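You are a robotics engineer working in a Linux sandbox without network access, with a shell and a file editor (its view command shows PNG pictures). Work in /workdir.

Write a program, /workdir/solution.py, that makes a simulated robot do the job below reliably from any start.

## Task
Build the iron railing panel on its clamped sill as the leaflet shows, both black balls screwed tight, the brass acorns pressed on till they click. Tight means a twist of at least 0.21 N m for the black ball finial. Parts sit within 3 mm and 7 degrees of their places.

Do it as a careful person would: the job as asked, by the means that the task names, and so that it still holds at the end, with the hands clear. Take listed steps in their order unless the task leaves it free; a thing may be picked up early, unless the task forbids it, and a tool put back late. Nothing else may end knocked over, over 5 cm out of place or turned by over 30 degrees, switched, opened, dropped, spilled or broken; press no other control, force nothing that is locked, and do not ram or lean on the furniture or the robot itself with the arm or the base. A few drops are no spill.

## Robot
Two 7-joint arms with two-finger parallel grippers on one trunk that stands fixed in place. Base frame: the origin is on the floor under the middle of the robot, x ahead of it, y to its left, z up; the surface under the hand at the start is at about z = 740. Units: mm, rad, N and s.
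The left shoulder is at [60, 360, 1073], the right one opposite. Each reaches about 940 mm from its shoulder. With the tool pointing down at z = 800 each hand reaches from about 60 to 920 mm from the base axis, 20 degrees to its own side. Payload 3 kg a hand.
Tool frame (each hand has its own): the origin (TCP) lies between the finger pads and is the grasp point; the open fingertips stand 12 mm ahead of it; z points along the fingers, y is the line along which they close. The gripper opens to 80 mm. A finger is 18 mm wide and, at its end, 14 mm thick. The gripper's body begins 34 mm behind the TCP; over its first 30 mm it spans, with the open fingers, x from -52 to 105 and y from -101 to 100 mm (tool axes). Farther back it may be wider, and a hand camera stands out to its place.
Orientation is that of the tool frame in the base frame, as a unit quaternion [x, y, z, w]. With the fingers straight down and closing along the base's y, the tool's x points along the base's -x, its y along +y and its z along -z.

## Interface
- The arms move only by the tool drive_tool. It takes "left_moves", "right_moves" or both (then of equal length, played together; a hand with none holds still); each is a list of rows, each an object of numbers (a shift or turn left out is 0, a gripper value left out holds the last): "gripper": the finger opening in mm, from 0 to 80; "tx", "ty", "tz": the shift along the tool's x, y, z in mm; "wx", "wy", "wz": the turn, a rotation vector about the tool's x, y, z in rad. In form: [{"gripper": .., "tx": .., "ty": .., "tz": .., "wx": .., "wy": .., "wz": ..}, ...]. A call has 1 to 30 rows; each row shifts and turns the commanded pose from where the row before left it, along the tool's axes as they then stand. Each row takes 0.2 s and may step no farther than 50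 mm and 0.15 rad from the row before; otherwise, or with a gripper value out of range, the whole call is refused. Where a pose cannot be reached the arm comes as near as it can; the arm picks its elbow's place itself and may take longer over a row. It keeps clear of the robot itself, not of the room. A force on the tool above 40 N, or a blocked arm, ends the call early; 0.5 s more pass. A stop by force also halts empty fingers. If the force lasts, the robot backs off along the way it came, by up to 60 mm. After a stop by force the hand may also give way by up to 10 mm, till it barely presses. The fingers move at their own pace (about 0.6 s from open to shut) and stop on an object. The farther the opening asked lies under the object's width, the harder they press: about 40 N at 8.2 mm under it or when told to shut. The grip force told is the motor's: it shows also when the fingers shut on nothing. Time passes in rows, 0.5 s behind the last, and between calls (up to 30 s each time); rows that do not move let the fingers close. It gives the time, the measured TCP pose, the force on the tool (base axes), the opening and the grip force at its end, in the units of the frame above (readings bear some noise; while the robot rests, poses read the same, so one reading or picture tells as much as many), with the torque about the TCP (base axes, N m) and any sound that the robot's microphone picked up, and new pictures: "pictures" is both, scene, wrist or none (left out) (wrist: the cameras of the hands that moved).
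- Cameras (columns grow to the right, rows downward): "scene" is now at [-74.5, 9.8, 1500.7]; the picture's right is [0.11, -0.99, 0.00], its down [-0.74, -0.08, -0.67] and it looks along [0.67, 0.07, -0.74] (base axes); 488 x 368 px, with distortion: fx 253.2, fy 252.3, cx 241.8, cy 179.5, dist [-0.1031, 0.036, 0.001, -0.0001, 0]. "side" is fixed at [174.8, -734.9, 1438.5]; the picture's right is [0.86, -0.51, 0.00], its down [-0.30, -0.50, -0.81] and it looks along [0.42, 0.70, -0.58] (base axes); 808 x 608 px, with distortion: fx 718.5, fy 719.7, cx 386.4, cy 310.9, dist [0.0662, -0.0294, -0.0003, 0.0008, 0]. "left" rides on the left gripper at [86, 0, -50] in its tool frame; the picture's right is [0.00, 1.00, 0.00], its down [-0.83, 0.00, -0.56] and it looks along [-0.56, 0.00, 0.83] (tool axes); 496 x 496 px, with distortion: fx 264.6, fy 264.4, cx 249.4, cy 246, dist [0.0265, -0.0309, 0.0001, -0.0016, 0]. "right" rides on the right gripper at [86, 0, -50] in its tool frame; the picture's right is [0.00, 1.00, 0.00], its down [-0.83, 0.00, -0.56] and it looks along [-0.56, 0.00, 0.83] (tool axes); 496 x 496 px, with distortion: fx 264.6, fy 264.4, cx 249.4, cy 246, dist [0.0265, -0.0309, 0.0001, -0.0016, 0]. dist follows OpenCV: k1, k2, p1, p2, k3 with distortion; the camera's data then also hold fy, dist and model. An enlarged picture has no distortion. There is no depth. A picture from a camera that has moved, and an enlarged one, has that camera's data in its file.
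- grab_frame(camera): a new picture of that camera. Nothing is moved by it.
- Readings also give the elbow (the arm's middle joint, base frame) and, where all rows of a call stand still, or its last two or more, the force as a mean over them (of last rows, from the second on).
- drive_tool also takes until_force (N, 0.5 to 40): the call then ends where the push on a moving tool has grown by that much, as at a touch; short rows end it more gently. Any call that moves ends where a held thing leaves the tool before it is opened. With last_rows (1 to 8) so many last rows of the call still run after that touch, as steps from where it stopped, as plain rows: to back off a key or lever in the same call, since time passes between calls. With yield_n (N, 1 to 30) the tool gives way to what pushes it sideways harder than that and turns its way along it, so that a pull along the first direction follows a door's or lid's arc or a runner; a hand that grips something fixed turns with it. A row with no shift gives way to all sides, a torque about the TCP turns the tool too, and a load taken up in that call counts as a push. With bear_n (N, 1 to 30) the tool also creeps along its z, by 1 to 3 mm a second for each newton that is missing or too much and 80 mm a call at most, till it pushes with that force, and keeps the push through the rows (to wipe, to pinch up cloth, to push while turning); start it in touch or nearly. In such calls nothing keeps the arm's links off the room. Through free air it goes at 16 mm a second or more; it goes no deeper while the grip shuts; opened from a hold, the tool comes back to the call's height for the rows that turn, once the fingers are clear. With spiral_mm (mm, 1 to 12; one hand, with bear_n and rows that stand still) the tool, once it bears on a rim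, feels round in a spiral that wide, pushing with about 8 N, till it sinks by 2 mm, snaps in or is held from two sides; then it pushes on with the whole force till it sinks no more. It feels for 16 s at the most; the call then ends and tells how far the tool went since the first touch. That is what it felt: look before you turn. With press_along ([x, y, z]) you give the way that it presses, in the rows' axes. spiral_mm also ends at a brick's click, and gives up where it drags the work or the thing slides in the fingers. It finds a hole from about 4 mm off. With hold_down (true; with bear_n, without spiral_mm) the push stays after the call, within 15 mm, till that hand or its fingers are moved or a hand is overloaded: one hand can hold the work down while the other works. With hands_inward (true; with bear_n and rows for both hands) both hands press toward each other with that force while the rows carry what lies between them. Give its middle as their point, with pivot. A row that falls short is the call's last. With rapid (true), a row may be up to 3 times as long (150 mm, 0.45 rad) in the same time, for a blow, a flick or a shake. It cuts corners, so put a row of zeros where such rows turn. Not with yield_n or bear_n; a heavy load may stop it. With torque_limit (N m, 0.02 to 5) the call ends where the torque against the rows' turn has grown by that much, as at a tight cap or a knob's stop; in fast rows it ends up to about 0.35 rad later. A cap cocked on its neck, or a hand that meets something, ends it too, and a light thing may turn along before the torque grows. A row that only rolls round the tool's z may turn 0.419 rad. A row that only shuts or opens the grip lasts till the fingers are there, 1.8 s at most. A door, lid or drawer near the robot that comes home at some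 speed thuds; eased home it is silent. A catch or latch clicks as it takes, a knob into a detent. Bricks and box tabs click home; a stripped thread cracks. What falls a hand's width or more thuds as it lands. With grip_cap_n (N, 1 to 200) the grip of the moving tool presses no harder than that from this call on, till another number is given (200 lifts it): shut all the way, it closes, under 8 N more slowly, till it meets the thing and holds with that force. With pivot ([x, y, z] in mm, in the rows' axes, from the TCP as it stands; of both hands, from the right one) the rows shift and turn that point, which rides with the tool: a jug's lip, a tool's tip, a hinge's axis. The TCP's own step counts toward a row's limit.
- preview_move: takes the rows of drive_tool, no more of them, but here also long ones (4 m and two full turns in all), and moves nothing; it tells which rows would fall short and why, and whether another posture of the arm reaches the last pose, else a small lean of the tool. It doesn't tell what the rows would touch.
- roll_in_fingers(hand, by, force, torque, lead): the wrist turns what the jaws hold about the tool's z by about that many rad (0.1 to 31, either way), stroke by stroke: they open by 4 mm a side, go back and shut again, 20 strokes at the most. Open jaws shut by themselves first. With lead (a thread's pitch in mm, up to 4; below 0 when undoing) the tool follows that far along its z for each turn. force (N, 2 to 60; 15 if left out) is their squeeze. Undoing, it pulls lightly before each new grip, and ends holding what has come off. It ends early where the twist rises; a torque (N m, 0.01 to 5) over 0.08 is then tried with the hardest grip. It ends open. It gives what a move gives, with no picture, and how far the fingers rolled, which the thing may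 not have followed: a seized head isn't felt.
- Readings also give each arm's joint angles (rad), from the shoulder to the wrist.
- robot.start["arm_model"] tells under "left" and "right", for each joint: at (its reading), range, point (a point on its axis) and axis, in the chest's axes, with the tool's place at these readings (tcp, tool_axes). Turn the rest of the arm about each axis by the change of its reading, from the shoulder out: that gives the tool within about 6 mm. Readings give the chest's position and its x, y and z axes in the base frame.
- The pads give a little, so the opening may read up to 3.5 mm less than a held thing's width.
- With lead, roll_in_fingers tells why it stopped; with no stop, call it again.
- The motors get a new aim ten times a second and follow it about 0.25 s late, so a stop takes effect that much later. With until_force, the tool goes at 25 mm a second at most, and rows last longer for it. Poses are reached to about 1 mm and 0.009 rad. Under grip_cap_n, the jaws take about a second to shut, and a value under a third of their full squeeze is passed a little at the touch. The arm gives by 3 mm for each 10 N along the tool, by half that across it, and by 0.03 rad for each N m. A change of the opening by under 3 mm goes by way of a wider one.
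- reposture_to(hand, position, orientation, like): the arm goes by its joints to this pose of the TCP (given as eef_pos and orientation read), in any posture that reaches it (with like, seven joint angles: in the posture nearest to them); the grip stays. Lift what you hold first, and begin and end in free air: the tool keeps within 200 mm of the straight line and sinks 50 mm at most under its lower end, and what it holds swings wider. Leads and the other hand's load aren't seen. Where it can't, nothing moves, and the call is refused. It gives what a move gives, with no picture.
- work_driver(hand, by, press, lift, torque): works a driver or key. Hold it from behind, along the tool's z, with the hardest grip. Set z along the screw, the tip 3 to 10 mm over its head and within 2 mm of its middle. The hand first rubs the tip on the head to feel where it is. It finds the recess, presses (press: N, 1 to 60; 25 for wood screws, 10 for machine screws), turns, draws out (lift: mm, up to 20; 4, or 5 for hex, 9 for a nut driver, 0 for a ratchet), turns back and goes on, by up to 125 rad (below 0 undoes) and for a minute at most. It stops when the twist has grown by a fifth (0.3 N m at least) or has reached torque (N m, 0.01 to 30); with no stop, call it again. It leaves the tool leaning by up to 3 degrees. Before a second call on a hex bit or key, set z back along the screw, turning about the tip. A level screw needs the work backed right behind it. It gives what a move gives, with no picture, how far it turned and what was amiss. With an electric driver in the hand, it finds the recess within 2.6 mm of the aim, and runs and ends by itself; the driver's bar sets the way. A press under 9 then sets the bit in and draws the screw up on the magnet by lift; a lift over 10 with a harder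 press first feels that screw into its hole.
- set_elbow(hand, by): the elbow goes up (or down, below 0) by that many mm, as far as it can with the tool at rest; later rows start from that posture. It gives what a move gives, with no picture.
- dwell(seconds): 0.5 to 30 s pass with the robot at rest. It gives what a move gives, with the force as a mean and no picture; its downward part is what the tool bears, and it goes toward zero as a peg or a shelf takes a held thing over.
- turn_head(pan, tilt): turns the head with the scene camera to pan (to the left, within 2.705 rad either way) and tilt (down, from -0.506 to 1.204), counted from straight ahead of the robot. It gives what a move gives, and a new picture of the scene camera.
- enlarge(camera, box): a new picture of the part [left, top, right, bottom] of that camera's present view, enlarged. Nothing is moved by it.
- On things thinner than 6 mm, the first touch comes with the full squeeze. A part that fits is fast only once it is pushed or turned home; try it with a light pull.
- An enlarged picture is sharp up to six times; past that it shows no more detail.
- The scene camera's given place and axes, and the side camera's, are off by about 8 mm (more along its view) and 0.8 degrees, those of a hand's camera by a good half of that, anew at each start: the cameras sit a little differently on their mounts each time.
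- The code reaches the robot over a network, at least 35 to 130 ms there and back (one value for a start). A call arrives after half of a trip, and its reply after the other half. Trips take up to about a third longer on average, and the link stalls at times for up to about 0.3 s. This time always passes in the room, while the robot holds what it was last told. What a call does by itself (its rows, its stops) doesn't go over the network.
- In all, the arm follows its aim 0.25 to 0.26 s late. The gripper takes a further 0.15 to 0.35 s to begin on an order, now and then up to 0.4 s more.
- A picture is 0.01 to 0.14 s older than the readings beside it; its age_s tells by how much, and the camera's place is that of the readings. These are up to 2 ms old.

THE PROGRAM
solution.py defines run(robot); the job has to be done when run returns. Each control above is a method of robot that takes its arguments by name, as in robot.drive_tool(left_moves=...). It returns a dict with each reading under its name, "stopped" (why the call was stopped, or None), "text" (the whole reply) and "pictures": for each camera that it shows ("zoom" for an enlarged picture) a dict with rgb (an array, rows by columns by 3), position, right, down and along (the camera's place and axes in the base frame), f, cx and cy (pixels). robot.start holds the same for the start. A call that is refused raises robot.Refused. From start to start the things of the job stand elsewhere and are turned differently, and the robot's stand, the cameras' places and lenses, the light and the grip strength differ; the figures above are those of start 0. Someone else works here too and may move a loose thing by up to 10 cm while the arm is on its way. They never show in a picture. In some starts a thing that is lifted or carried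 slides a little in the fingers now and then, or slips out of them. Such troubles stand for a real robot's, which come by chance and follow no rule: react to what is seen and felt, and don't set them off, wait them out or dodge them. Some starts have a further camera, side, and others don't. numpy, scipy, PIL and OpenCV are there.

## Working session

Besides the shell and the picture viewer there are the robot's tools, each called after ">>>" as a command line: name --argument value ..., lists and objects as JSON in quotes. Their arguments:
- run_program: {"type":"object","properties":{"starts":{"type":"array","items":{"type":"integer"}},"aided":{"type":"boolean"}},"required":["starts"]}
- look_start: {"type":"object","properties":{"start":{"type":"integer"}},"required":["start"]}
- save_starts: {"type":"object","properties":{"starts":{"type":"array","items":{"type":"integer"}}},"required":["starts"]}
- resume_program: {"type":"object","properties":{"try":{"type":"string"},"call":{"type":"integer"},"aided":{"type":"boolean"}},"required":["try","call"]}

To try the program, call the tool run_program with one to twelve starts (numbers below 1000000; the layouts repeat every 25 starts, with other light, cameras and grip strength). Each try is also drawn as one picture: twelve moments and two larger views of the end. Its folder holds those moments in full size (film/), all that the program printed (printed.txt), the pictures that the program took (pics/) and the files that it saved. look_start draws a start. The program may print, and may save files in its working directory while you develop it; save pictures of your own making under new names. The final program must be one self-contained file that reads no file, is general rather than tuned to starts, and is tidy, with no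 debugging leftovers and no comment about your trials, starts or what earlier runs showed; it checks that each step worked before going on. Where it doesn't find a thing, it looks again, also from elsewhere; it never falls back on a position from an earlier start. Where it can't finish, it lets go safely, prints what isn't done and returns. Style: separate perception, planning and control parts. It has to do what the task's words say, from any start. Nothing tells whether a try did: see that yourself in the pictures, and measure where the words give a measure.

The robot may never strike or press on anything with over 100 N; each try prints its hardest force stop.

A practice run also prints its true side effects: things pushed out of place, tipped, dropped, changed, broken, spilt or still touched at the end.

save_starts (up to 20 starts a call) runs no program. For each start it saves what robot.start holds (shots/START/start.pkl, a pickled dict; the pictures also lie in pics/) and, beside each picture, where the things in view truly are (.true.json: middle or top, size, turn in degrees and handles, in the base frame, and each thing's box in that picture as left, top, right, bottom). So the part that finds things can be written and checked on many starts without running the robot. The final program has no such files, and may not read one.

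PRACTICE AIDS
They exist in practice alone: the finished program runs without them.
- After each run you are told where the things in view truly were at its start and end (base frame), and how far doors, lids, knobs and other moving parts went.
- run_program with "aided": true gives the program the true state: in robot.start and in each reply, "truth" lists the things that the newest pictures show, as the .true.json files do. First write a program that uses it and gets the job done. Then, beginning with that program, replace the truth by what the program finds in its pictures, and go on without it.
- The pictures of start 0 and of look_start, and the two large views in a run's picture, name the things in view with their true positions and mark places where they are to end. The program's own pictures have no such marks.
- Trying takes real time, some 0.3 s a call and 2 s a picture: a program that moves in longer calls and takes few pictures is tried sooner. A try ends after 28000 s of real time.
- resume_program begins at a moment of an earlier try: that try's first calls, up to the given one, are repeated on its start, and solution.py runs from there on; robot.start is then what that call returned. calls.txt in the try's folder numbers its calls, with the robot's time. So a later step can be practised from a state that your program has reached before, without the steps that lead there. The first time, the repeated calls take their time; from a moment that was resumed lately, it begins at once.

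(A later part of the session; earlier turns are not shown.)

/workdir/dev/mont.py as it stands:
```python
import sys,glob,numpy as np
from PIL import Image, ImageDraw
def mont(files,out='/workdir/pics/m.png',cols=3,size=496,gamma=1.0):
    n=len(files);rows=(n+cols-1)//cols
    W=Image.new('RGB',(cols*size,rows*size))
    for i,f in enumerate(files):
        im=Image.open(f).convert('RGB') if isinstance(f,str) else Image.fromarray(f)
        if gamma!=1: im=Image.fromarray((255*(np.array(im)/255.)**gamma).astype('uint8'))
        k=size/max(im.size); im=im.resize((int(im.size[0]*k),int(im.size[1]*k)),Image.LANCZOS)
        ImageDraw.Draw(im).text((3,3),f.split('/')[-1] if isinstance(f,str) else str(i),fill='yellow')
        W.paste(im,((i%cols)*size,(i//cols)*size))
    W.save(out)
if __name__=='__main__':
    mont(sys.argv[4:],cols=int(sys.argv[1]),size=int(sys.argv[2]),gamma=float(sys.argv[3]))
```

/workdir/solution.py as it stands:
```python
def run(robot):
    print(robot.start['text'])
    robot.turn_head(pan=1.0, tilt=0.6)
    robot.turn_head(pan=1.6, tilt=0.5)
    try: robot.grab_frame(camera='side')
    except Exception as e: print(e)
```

>>> resume_program --try "026_start70" --call 556

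```text
start 70: the program ran to its end; ended at 948 s after 3 calls; force stops 1, the hardest at 40 N; side effects: rl rail is still touched; picture: runs/032_start70/film.png
truly, at the start (base frame, mm): twisted bar middle [605.0, 315.0, 835.0], turned -90.0 degrees; twisted bar middle [605.0, 255.0, 835.0], turned -90.0 degrees; twisted bar middle [605.0, 195.0, 835.0], turned -90.0 degrees; plain end post middle [505.0, 285.0, 834.0], turned -90.0 degrees; plain end post middle [505.0, 225.0, 834.0], turned -90.0 degrees; heart scroll middle [453.0, -419.0, 748.0], turned -87.0 degrees; heart scroll middle [364.0, -203.0, 748.0], turned 171.0 degrees; heart scroll middle [507.0, -197.0, 750.0], turned 34.0 degrees; heart scroll middle [765.0, -410.0, 748.0], turned -80.0 degrees; punched top rail middle [425.0, -80.0, 756.0], turned -90.0 degrees; black ball finial middle [355.0, 60.0, 759.0], turned -106.0 degrees; black ball finial middle [769.0, 281.0, 759.0], turned 48.0 degrees; brass acorn finial middle [632.0, -235.0, 761.0], turned 32.0 degrees; brass acorn finial middle [360.0, -507.0, 761.0], turned -39.0 degrees; brass acorn finial middle [400.0, -327.0, 761.0], turned 22.0 degrees; leaflet middle [855.0, -42.0, 873.0], turned -86.0 degrees
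truly, at the end (base frame, mm): twisted bar middle [565.0, -5.0, 836.0], turned -91.0 degrees; twisted bar middle [565.0, -156.0, 836.0], turned -91.0 degrees; twisted bar middle [565.0, -80.0, 836.0], turned -90.0 degrees; plain end post middle [565.0, -230.0, 835.0], turned -90.0 degrees; plain end post middle [565.0, 69.0, 835.0], turned -90.0 degrees; heart scroll middle [565.0, 32.0, 793.0], turned 90.0 degrees; heart scroll middle [565.0, -42.0, 793.0], turned -90.0 degrees; heart scroll middle [565.0, -117.0, 793.0], turned -90.0 degrees; heart scroll middle [565.0, -193.0, 793.0], turned -91.0 degrees; punched top rail middle [565.0, -80.0, 956.0], turned -90.0 degrees; black ball finial middle [355.0, 60.0, 759.0], turned -106.0 degrees; black ball finial middle [769.0, 281.0, 759.0], turned 48.0 degrees; brass acorn finial middle [736.0, -236.0, 754.0], turned 77.0 degrees; brass acorn finial middle [360.0, -507.0, 761.0], turned -39.0 degrees; brass acorn finial middle [400.0, -327.0, 761.0], turned 22.0 degrees; leaflet middle [855.0, -42.0, 873.0], turned -86.0 degrees
time_s: 944.8
left_eef_pos: [370.7, 31.5, 1118.2]
left_orientation: [0.25, 0.936, -0.063, 0.241]
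left_wrist_force: [-0.6, -0.1, 1.1]
left_wrist_torque: [0.01, -0.03, 0.0]
left_finger_gap: 79.4
left_finger_force: 0.0
left_joint angles: [0.578, -0.564, 0.262, 2.653, -0.023, 0.559, 0.33]
left_elbow: [-36.4, 399.9, 1383.3]
right_eef_pos: [565.0, -80.2, 957.4]
right_orientation: [-0.705, 0.71, -0.002, -0.002]
right_wrist_force: [-0.5, 0.4, -4.8]
right_wrist_torque: [0.01, -0.01, -0.02]
right_finger_gap: 25.0
right_finger_force: 39.4
right_joint angles: [0.38, 0.227, 0.129, 2.086, -0.045, 0.834, -1.026]
right_elbow: [197.8, -292.1, 1360.8]
chest position: [0.1, -0.1, 1073.1]
chest axes: [[1.0, -0.0001, -0.0001], [0.0001, 1.0, 0.0], [0.0001, 0.0, 1.0]]
head pan, tilt: [-0.126, 0.888]
stops so far: 1, the hardest at 40 N
```

```bash
cd /workdir; grep "acorn" runs/026_start70/out.txt | grep "found\|inspect\|transfer" | cut -c1-180 | head -20; ls runs/032_start70/pics; cd dev; python3 mont.py 3 430 1 ../runs/032_start70/pics/00[1-3]*png; tail -22 /tmp/mc2.txt
```

```text
  found? acorn [-202.23 -427.25   21.3 ] 1.00 0.98
  found? acorn [-164.05 -247.62   21.3 ] 1.00 0.88
  found? acorn [  67.56 -154.24   21.3 ] 0.65 0.84
inspect acorn [22, 23, 24] 1.00 0.00 [  67.56 -154.25   21.3 ] (0.0, 0.0)
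  found? acorn [ 167.06 -155.59   21.3 ] 1.00 0.52
inspect acorn [136, 137, 138] 1.00 0.22 [ 168.97 -154.13   21.3 ] (2.4375731586654634, 0.0)
transfer acorn [ 171.92 -154.58   14.01] -> seat [ -0.   75.  171.8] right width 28 cost 4.62 leans 0.13 1.57
inspect acorn [144, 145] 1.00 0.77 [-163.33 -247.36   21.3 ] (0.7696413730736198, 0.0)
transfer acorn [-163.33 -247.36   21.3 ] -> seat [  0.  -75.  171.8] left width 28 cost 1.36 leans 0.00 0.00
inspect acorn [151, 152] 1.00 0.89 [-202.68 -427.61   21.3 ] (0.5834642027422939, 0.0)
transfer acorn [-202.68 -427.61   21.3 ] -> seat [  0.    0.  171.8] right width 28 cost 1.91 leans 0.00 0.00
611_scene.json
611_scene.png
612_scene.json
612_scene.png
613_side.json
613_side.png
  ball 26 FAIL [81. 94. 19.] ax [-0. -0. -1.] str 636 [] fitted 10
  ball 27 FAIL [ 68. -78.  13.] ax [ 0.7 -0.7  0. ] str 625 [] fitted 10
  ball 29 FAIL [262. 390.  19.] ax [ 0.  0. -1.] str 767 ['drag119', 'drag50', 'drag24', 'drag24', 'drag24', 'drag24'] fitted 10
  ball 31 ok [ 131. -313.   13.] ax [0.7 0.7 0. ] str 598 ['drag80', 'drag25', 'drag24', 'drag25', 'table10'] fitted 11
  ball 32 FAIL [116. 357.  19.] ax [-0.  0. -1.] str 621 ['drag25', 'drag25', 'drag25', 'drag25', 'drag25', 'drag25'] fitted 10
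  ball 36 FAIL [-190.  -43.   19.] ax [-0.  0. -1.] str 396 ['drag24', 'drag25', 'drag25', 'drag24', 'drag25', 'drag25'] fitted 10
  ball 39 ok [133. 194.  18.] ax [ 0.4 -0.6 -0.7] str 654 ['table5', 'drag25', 'drag25', 'table4'] fitted 11
  ball 43 ok [-76. -86.  18.] ax [ 0.7  0.3 -0.7] str 511 ['table8', 'table5', 'table4'] fitted 10
  ball 44 ok [-71.  78.  18.] ax [ 0.7  0.3 -0.7] str 483 ['table6', 'table6', 'drag25', 'table6'] fitted 10
  ball 45 FAIL [ 80. -99.  18.] ax [-0.2 -0.7 -0.7] str 648 ['drag24', 'drag24', 'drag24', 'drag24', 'drag24', 'drag24'] fitted 11
  ball 50 FAIL [ 58. 511.  19.] ax [-0. -0. -1.] str 421 ['drag25', 'drag25', 'drag25', 'drag25', 'drag25', 'drag25'] fitted 11
  ball 54 FAIL [87. 34. 19.] ax [-0. -0. -1.] str 649 ['drag24', 'drag25', 'drag25', 'drag24', 'drag25', 'drag25'] fitted 10
  ball 57 FAIL [109. -70.  18.] ax [ 0.3  0.7 -0.7] str 666 ['table9', 'table6', 'drag24', 'table6', 'drag24', 'drag25'] fitted 11
ball 46 60 {'table+table': 10, '': 11, 'FAIL': 14, 'table+table+table': 3, 'table': 18, 'drag+drag+table+table': 1, 'drag+drag+drag+drag+table': 1, 'table+drag+drag+table': 1, 'table+table+drag+table': 1} 520 s
  acorn 0 FAIL [143.  47.  14.] ax [ 0.8 -0.5 -0.3] str 711 [] fitted 14
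  acorn 3 FAIL [29. 36. 27.] ax [0. 0. 1.] str 615 [] fitted 12
  acorn 20 FAIL [98. 10. 21.] ax [0. 0. 1.] str 687 [] fitted 12
  acorn 26 FAIL [81. 94. 14.] ax [-0.7 -0.6 -0.3] str 636 [] fitted 12
  acorn 27 FAIL [ 68. -78.  14.] ax [ 0.7 -0.7  0.3] str 625 [] fitted 12
  acorn 45 FAIL [ 80. -99.  14.] ax [-0.3 -0.9  0.3] str 648 [] fitted 14
  acorn 56 FAIL [125.  99.  14.] ax [-0.1  0.9 -0.3] str 649 ['drag25', 'drag25', 'drag25', 'drag25', 'drag25', 'drag25'] fitted 14
acorn 53 60 {'FAIL': 7, '': 45, 'table': 5, 'drag+table': 2, 'drag': 1} 174 sTraceback (most recent call last):
  File "/workdir/dev/mont.py", line 14, in <module>
    mont(sys.argv[4:],cols=int(sys.argv[1]),size=int(sys.argv[2]),gamma=float(sys.argv[3]))
    ~~~~^^^^^^^^^^^^^^^^^^^^^^^^^^^^^^^^^^^^^^^^^^^^^^^^^^^^^^^^^^^^^^^^^^^^^^^^^^^^^^^^^^^
  File "/workdir/dev/mont.py", line 7, in mont
    im=Image.open(f).convert('RGB') if isinstance(f,str) else Image.fromarray(f)
       ~~~~~~~~~~^^^
    fp = builtins.open(filename, "rb")
FileNotFoundError: [Errno 2] No such file or directory: '../runs/032_start70/pics/00[1-3]*png'
```

View /workdir/pics/m.png

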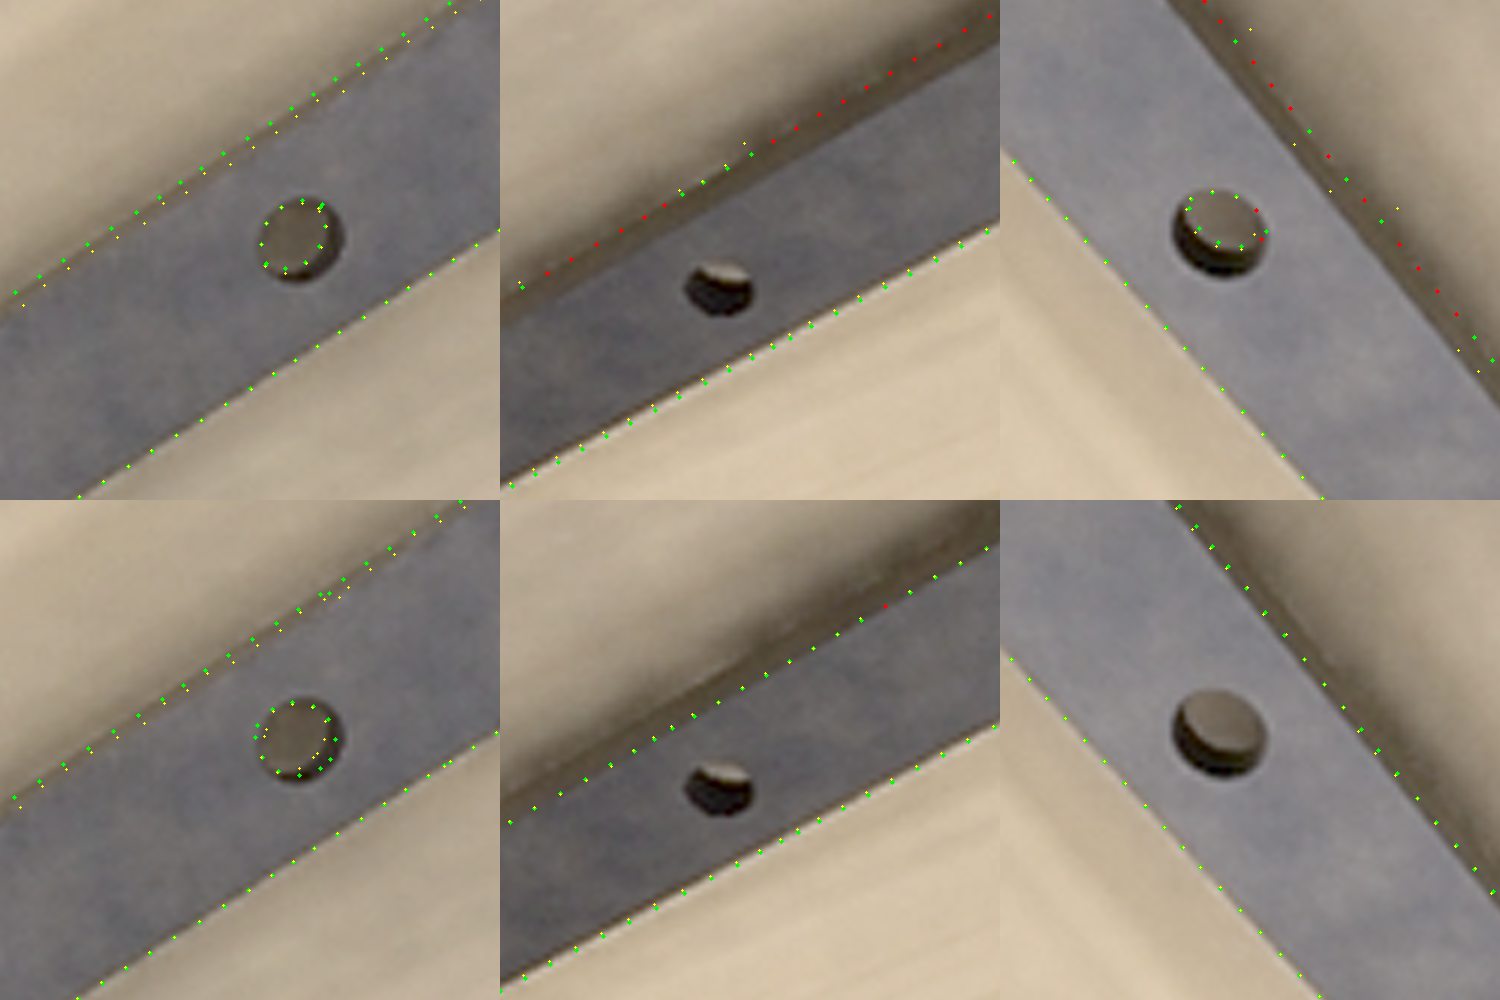

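```bash
cd /workdir/dev; python3 mont.py 3 430 1 ../runs/032_start70/pics/61*png; grep -n "stops so far" ../runs/026_start70/trace.txt | head -2 | cut -c1-250; tail -5 ../runs/032_start70/calls.txt; sed -n 550,560p ../runs/026_start70/calls.txt
```

```text
556:556 1131/2.7 948.2 reposture_to {'hand': 'left'} ['the left forearm leant on something, up to 34 N', 'stops so far: 1', 'stopped (left hand): the arm was blocked; the commanded pose is now the measured one', [359.9, 304.4, 1129.9], [0.6, -1.6, -1
557:557 1137/4.0 950.3 reposture_to {'hand': 'right'} ['the left forearm leant on something, up to 13 N', 'stops so far: 1', [424.7, -104.4, 958.0], [1.0, -0.2, -4.5], 24.7, 39.2]
555 942.6 s drive_tool
556 944.8 s reposture_to
557 946.6 s turn_head
558 948.2 s turn_head
559 948.3 s grab_frame
550 941.0 s drive_tool
551 942.2 s reposture_to
552 943.7 s reposture_to
553 944.8 s dwell
554 944.9 s grab_frame
555 946.7 s drive_tool
556 948.2 s reposture_to
557 950.3 s reposture_to
558 951.8 s reposture_to
559 956.1 s drive_tool
560 957.3 s drive_tool
```

View /workdir/pics/m.png

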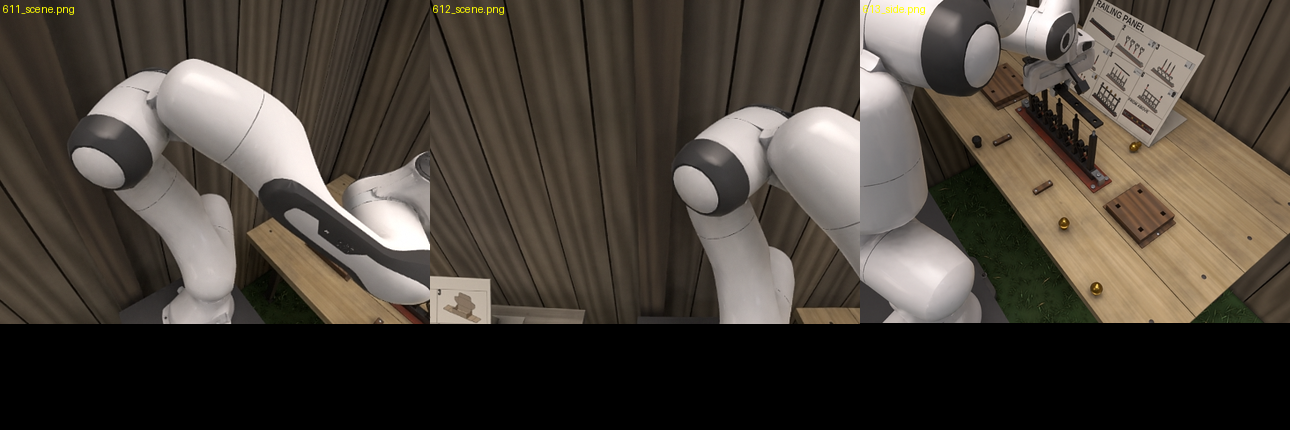

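```bash
cd /workdir; wc -l src/*.py; cat dev/build.sh; cat dev/e6.py; cat dev/dbg.py
```

```text
    13 src/00_head.py
   161 src/10_geometry.py
   218 src/20_drawings.py
   332 src/30_views.py
   115 src/33_calibration.py
   261 src/36_bench.py
    93 src/40_kinematics.py
   233 src/45_planner.py
   311 src/47_grasps.py
   153 src/50_control.py
    76 src/55_mover.py
   281 src/60_eyes.py
   120 src/70_setup.py
   307 src/75_hands.py
   302 src/80_job.py
  2976 total
#!/bin/bash
# usage: build.sh [extra dev files]  -> solution.py (development build)
cd /workdir
{ for f in src/[0-9]*.py; do cat $f; printf '\n\n'; done; cat dev/dbg.py; for f in "$@"; do cat dev/$f; done; } > solution.py
python3 -m py_compile solution.py && rm -rf __pycache__
_run=run
def run(robot):
    try: _run(robot)
    except Exception: log(traceback.format_exc())
    log('time',time.time()-_t0,time.process_time())

# ---- development logging ----
import builtins, pickle, time
_f = open('out.txt', 'w')
_t0 = time.time()
def log(*a):
    np.set_printoptions(precision=2, suppress=True, linewidth=170)
    builtins.print(*a, file=_f, flush=True)
_call = Rig.call
_cf = open('trace.txt', 'w')
_n = [0]
def _traced(self, control, **k):
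    t = time.time(); _n[0] += 1
    try:
        r = _call(self, control, **k)
    except Exception as e:
        builtins.print(_n[0], control, 'REFUSED', e, file=_cf, flush=True); raise
    h = k.get('hand') or ('left' if 'left_moves' in k else 'right' if 'right_moves' in k else None)
    s = {a: (len(b) if a.endswith('moves') and len(b) > 1 else ([{x: round(y, 3) for x, y in b[0].items() if abs(y) > 1e-4 or x == 'gripper'}] if a.endswith('moves') else b)) for a, b in k.items() if a not in ('like', 'orientation', 'position')}
    extra = [l for l in r['text'].split('\n') if not l.startswith(('left_', 'right_', 'time_s', 'chest', 'head', 'left joints', 'right joints', 'taken', 'truth'))]
    if h: extra += [r.get(h + x) for x in ('_eef_pos', '_wrist_force', '_finger_gap', '_finger_force')]
    builtins.print(_n[0], '%.0f/%.1f' % (time.time() - _t0, time.time() - t), r.get('time_s'), control, s, extra, file=_cf, flush=True)
    return r
Rig.call = _traced
_shots = []
_view_of = Eyes.view_of
def _keep(self, name, picture, frame):
    v = _view_of(self, name, picture, frame)
    b = self.mover.bench
    pk = lambda B: (B.centre, B.axes, B.half, B.radius)
    d = dict(n=len(_shots), call=_n[0], name=name, picture=picture, frame=frame, white=np.median(self.whites[name], axis=0), last_white=self.whites[name][-1],
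             robot=[pk(x) for x in v.robot], tools={s: a.tool for s, a in self.arms.items()}, gaps={s: a.gap for s, a in self.arms.items()},
             joints={s: a.limb.joints for s, a in self.arms.items()},
             things=b and [(t.shape.name, t.frame, t.state) for t in b.things], truth=self.rig.readings.get('truth'))
    d['picture'] = {k: (cv2.imencode('.png', x)[1] if k == 'rgb' else x) for k, x in picture.items()}
    v.n = len(_shots); _shots.append(1)
    with open('shots%02d.pkl' % (v.n // 40), 'ab') as f: pickle.dump(d, f)
    return v
Eyes.view_of = _keep
import base64, traceback
_SHAPES={s.name:s for s in (SCROLL,BAR,POST,RAIL,BALL,ACORN,LEAFLET,RACK,BLOCK,BATTEN,SILL)}
_START={}
def checkpoint(job):
    b=job.bench
    if b is None: return
    lens={k:{x:(np.zeros(y.shape[:2]+(3,),'uint8').shape if x=='rgb' else y) for x,y in p.items()} for k,p in job.rig.robot.start['pictures'].items()}
    d=dict(things=[(t.shape.name,t.frame,t.state) for t in b.things],mounts=job.eyes.mounts,offsets=job.eyes.offsets,whites=job.eyes.whites,call=_n[0],
      seats=[b.things.index(s.part) if s.part else None for s in job.seats],lens=lens,arm_model=job.rig.robot.start['arm_model'],
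      joints={s:(a.limb.joints,a.limb.tool) for s,a in job.arms.items()},
      arms={s:(a.aim,a.part and b.things.index(a.part),a.part and (a.grasp.hold,a.grasp.width,a.grasp.square,a.grasp.hooked),a.held_gap) for s,a in job.arms.items()})
    with open('states.pkl','ab') as f: pickle.dump(d,f)
    log('-- call',_n[0],'t',job.rig.readings['time_s'],'real %.0f'%(time.time()-_t0),'cpu %.0f'%time.process_time())
class _Proxy:
    def __init__(s,r,start): s._r=r;s.start=start
    def __getattr__(s,k): return getattr(s._r,k)
def resumed(robot,blob):
    d=pickle.loads(base64.b64decode(blob))
    st=dict(robot.start);st['arm_model']=d['arm_model']
    st['pictures']={k:{x:(np.zeros(y,'uint8') if x=='rgb' else y) for x,y in p.items()} for k,p in d['lens'].items()}
    job=Job(_Proxy(robot,st));_n[0]=d['call']
    b=Bench(d['things'][0][1]);b.things+=[Thing(_SHAPES[n],f,s) for n,f,s in d['things'][1:]]
    job.mover.bench=b;job.mover.unseen=Boxes.spanning([]);job.eyes.level=b.level
    job.eyes.mounts,job.eyes.offsets,job.eyes.whites=d['mounts'],d['offsets'],d['whites']
    job.set_up(b)
    for s,k in zip(job.seats,d['seats']): s.part=None if k is None else b.things[k]
    for s,(aim,k,g,gap) in d['arms'].items():
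        a=job.arms[s];a.aim=aim;a.held_gap=gap
        if k: a.part=b.things[k];a.grasp=Grasp(g[0],g[1],square=g[2],hooked=len(g)>3 and g[3]);a.note_load()
    return job
```

```bash
cd /workdir; cat src/80_job.py
```

```text
# ======================================================================
# The job: the leaflet's steps
# ======================================================================

@dataclass(eq=False)
class Seat:
    """A part's place in the panel, and the part once it is there."""
    shape: Shape
    frame: np.ndarray
    part: Thing = None

    def berths(self):
        turns = np.arange(0, 2 * np.pi - 1e-3, self.shape.period or np.pi / 8)
        frames = [self.frame @ turned(EZ * turn) for turn in turns]
        if self.shape is RAIL:
            frames += [frame @ turned(EY * np.pi) for frame in frames]
        return [Berth("seat", frame, seat=self) for frame in frames]


class Job:
    """Builds the panel step by step."""

    def __init__(self, robot):
        self.rig = Rig(robot)
        self.arms = self.rig.arms
        self.mover = Mover(self.rig)
        self.eyes = Eyes(self.rig, self.mover)
        self.lookout = Lookout(self.mover, self.eyes)
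        self.bench = self.transfers = self.hands = None
        self.seats = []
        self.setbacks = self.fumbles = 0

    def set_up(self, bench):
        self.bench = bench
        self.transfers = Transfers(self.mover.planner, bench)
        self.hands = Hands(self.mover, self.lookout, self.transfers)
        self.seats = [Seat(shape, bench.frame @ place) for shape, place in PANEL]

    def begin(self):
        self.set_up(Setup(self.mover, self.eyes, self.lookout).run())

    def open_berths(self, shape):
        return [berth for seat in self.seats if seat.shape is shape and seat.part is None for berth in seat.berths()]

    def onward(self, part, frame=None):
        """The transfer that can take the part to its seat once the steps before its own are done, or None."""
        first = min(k for k, seat in enumerate(self.seats) if seat.shape is part.shape)
        due = [seat for seat in self.seats[:first] if seat.part is None]
        gone = [thing for thing in self.bench.things if thing.state == "loose" and any(seat.shape is thing.shape for seat in due)]
        return self.transfers.find(part, self.open_berths(part.shape), frame,
                                   ahead=[Thing(seat.shape, seat.frame) for seat in due], skip=gone)

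    def resting_berths(self, part, spots, usual):
        shape = part.shape
        rests = shape.rests[:1] if usual else shape.rests
        flips = [np.eye(4)] + ([turned(EZ * np.pi)] if shape is SCROLL else [turned(EY * np.pi)] if shape is RAIL else [])
        if shape in UPRIGHTS:
            flips = [turned(EZ * k * np.pi / 2) for k in range(4)]
        if shape in FINIALS:
            flips = [turned(EZ * k * np.pi / 4) for k in range(8)]
        return [Berth("table", spot.frame @ rest @ flip, spot.cost + 1.5 * angle_between(rest[2, :3], shape.rests[0][2, :3]))
                for spot in spots for rest in rests for flip in flips]

    def stand_berths(self, part):
        """Places to stand the part up: in a socket of the block or the rack, or on the block if it has no tenon."""
        if part.shape is RAIL:
            return []
        kind, turns = ("table", 8) if part.shape in FINIALS else ("socket", 4)
        places = [(stand, stand.frame @ pose(spot)) for stand in self.bench.things if stand.shape in (BLOCK, RACK)
                  for spot in (SOCKETS[stand.shape.name] if kind == "socket" else BLOCK_TOPS * (stand.shape is BLOCK))]
        return [Berth(kind, place @ turned(EZ * 2 * np.pi * k / turns), 1.0) for stand, place in places for k in range(turns)
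                if part.shape.boxes.placed(place).gaps(self.bench.thing_boxes([part, stand])).min() > 8]

    def way_round(self, part):
        """A transfer to a place from which the part can go to its seat, or else to an easier place."""
        fallback, found = None, []
        for spots in self.transfers.table_berths(part) if part.shape not in UPRIGHTS else ():
            berths = self.resting_berths(part, spots, usual=True)
            for _ in range(3):
                transfer = self.transfers.find(part, berths)
                if transfer is None:
                    break
                onward = self.onward(part, transfer.berth.frame)
                if onward is not None:
                    found.append((transfer.cost + onward.cost, transfer))
                    break
                fallback = fallback or transfer
                berths = [berth for berth in berths if angle_between(berth.frame[:3, 2], transfer.berth.frame[:3, 2]) > 0.8]
        if found:
            return min(found, key=lambda each: each[0])[1]
        transfer = self.transfers.find(part, self.stand_berths(part)) or fallback
        for spots in self.transfers.table_berths(part) if transfer is None else ():
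            transfer = transfer or self.transfers.find(part, self.resting_berths(part, spots, usual=False))
        return transfer

    def move_aside(self, part):
        """Carries the part to a better place, or else drags it; tells whether a hand got to it."""
        transfer = self.way_round(part)
        drag = self.transfers.drag(part) if transfer is None or transfer.grasp.cost >= SKEW_COST else None
        if drag is not None:
            self.hands.drag(part, *drag)
        elif transfer is not None:
            self.carry_out(part, transfer)
        return drag is not None or transfer is not None

    def fit(self, part):
        """Brings the part straight to its seat; tells whether there was a way."""
        berth = self.berth_under(part)
        transfer = self.onward(part) if berth is None else None
        if berth is not None:
            self.take_up(part, berth)
        elif transfer is not None:
            self.carry_out(part, transfer)
        return berth is not None or transfer is not None

    def carry_out(self, part, transfer):
        log('transfer', part.shape.name, self.bench.local(part.middle), '->', transfer.berth.kind, self.bench.local(transfer.berth.frame[:3, 3]), transfer.side, 'width', transfer.grasp.width, 'cost %.2f' % transfer.cost, 'leans %.2f %.2f' % (lean_of(part.frame @ transfer.grasp.hold), lean_of(transfer.berth.frame @ transfer.grasp.hold)))
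        self.hands.take(part, transfer)
        arm = self.arms[transfer.side]
        if transfer.berth.kind == "table":
            if not self.hands.set_down(arm, [transfer.berth]):
                self.put_away(arm)
        elif transfer.berth.kind == "socket":
            self.hands.insert(arm, self.stand_berths(part))
        else:
            work = {"rail": self.hands.lay_rail, "ball": self.hands.screw_on, "acorn": self.hands.press_on}
            berth = work.get(part.shape.name, self.hands.insert)(arm, self.open_berths(part.shape))
            self.finish(part, berth, arm.side)

    def finish(self, part, berth, side=None):
        """Tightens a ball, and checks that the part sits as it should."""
        if part.shape is BALL:
            post = min(self.bench.of(POST, "fitted"), key=lambda post: np.linalg.norm(post.middle - part.middle))
            self.hands.tighten(part, post)
            if self.setbacks < 4 and abs(self.lookout.turn_of(post) or 0.0) > 0.085:
                raise Trouble("the post has turned in its hole")
            side = None
        if not self.lookout.seated(part, side):
            raise Trouble(f"the {part.shape.name} does not sit in its place")
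        berth.seat.part, part.state = part, "fitted"

    def berth_under(self, part):
        """The open berth that the part already sits in, or that a finial stands on, or None."""
        for berth in self.open_berths(part.shape):
            frame = part.frame
            if part.shape in FINIALS:
                frame = shifted(frame, -EZ * np.clip(frame[2, 3] - berth.frame[2, 3], 0, PIN_SHOWING - 3))
            if in_place(part.shape, frame, berth.frame) and (part.shape in FINIALS or apart(frame, berth.frame)[1] < 0.1):
                return berth
        return None

    def take_up(self, part, berth):
        """Goes on with a part that is found on its berth."""
        part.frame, part.views = berth.frame, []
        if part.shape is BALL:
            self.hands.screw_afresh(part)
        elif part.shape is ACORN:
            self.hands.press_home(part)
        self.finish(part, berth)

    def measured(self, part):
        if not part.views and not self.lookout.inspect(part):
            self.lookout.survey(part.middle)
            return False
        return True

    def advance(self, shape):
        """Brings one part of this shape one move nearer to its seat."""
        parts = self.bench.of(shape, "loose")
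        if not parts:
            self.lookout.survey()
            raise Trouble(f"a {shape.name} was not found")
        for move in (self.fit, self.move_aside):
            for part in sorted(parts, key=self.distance_to_panel):
                if not self.measured(part) or move(part):
                    return
        for part in parts:
            part.views = []
        raise Trouble(f"no {shape.name} can be taken hold of")

    def distance_to_panel(self, part):
        return part.boxes().gaps(Boxes.spanning([(-8, 8, -140, 140, 0, 100)]).placed(self.bench.frame), 600.0).min()

    def hemmed_in(self, part):
        """Whether the panel, as it grows, would keep the hands from the part."""
        return self.distance_to_panel(part) < 60 if part.shape is SCROLL else self.onward(part) is None

    def make_room(self, shapes):
        """Moves one of the parts that would be hemmed in; tells whether there may be more to do."""
        for part in [part for shape in shapes for part in self.bench.of(shape, "loose")]:
            if self.hemmed_in(part):
                if not self.measured(part):
                    return True
                if self.hemmed_in(part) and self.berth_under(part) is None and self.move_aside(part):
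                    self.measured(part)
                    return True
        return False

    def put_away(self, arm):
        """Lays down whatever the hand still holds, and looks for the part if it has dropped."""
        part = arm.part
        part.frame = arm.tool @ inverse(arm.grasp.hold)
        self.fumbles += 1
        if arm.gap < 4:
            arm.part, part.state = None, "missing"
            arm.note_load()
            self.mover.back_off(arm.side)
            self.lookout.survey(part.middle)
            return
        if part.shape in UPRIGHTS and arm.gap < PIN_WIDTH + 2 < arm.grasp.width and part.frame[2, 2] > 0.7:
            arm.grasp = Grasp(pose((0, 0, SHOULDER + 13), arm.grasp.hold[:3, :3]), PIN_WIDTH)
            arm.note_load()
        self.mover.back_off(arm.side)
        sockets = self.stand_berths(part)
        if part.shape in UPRIGHTS and self.fumbles < 3 and self.transfers.landing(arm.side, part, arm.grasp, sockets):
            self.hands.insert(arm, sockets)
            return
        spots = self.transfers.table_berths(part, 12)
        hanging = [part.shape.lying(tool_down(0) @ arm.grasp.hold[:3, :3].T, raised) for raised in (0, 4, 8)]
        places = [self.resting_berths(part, each, usual) for usual in (True, False) for each in spots]
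        places += [[Berth("table", spot.frame @ rest) for spot in each] for rest in hanging for each in spots]
        if not any(self.hands.set_down(arm, berths) for berths in places):
            raise Trouble(f"there is no place to lay the {part.shape.name} down")

    def attempt(self, step, *arguments):
        """Takes a step with both hands empty and in free air; whatever goes wrong in it is told and counted."""
        try:
            for arm in self.arms.values():
                if arm.part is not None:
                    self.put_away(arm)
                    return True
                self.mover.back_off(arm.side)
            self.fumbles = 0
            return step(*arguments)
        except Exception as trouble:
            log('TROUBLE', trouble, _n[0], '' if isinstance(trouble, Trouble) else traceback.format_exc())
            print(f"Setback: {trouble}.")
            self.setbacks += 1
            return True
        finally:
            checkpoint(self)

    def persist(self, step, *arguments, tries=3):
        """Attempts a step till it tells of nothing more to do."""
        for _ in range(tries):
            if not self.attempt(step, *arguments):
                return

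    def take_step(self, shape):
        """Fits all parts of this shape; tells whether that worked."""
        blocked = {"scroll": (SCROLL, RAIL, BALL, ACORN), "bar": (RAIL, BALL, ACORN)}.get(shape.name, ())
        self.setbacks = 0
        for _ in range(12):
            if not self.open_berths(shape) or self.setbacks > 5 or not self.attempt(self.make_room, blocked):
                break
        self.setbacks = 0
        for _ in range(40):
            if self.open_berths(shape) and self.setbacks <= 10:
                self.attempt(self.advance, shape)
        return not self.open_berths(shape)

    def review(self):
        """Looks the panel over, and opens the seats whose parts are no longer in place."""
        doubted = self.lookout.doubted([seat.part for seat in self.seats if seat.part is not None])
        for seat in self.seats:
            if seat.part in doubted and not self.lookout.seated(seat.part):
                seat.part.state, seat.part = "loose", None

    def build(self):
        """Takes the leaflet's steps in their order, with a review before the rail closes the panel and at the end."""
        self.persist(self.begin)
        order = [shape for shape, _, _ in STEPS]
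        for shapes in (order[:3], order) if self.seats else ():
            for _ in range(3):
                if not all(self.take_step(shape) for shape in shapes):
                    return
                self.persist(self.review)
                if not any(self.open_berths(shape) for shape in shapes):
                    break
            else:
                return

    def withdraw(self):
        for side in SIDES:
            self.mover.park(side)

    def leave(self):
        """Lays down what is still held, takes the hands clear and tells how far the job got."""
        self.persist(self.withdraw, tries=6)
        if not self.seats:
            print("Not done: the bench could not be measured, so nothing was built.")
        elif all(seat.part is not None for seat in self.seats):
            print("The panel is built.")
        else:
            names = [seat.shape.name for seat in self.seats if seat.part is None]
            print("Not done: " + ", ".join(f"{names.count(name)} x {name}" for name in dict.fromkeys(names)) + " not fitted.")


def run(robot):
    job = Job(robot)
    job.build()
    job.leave()
```

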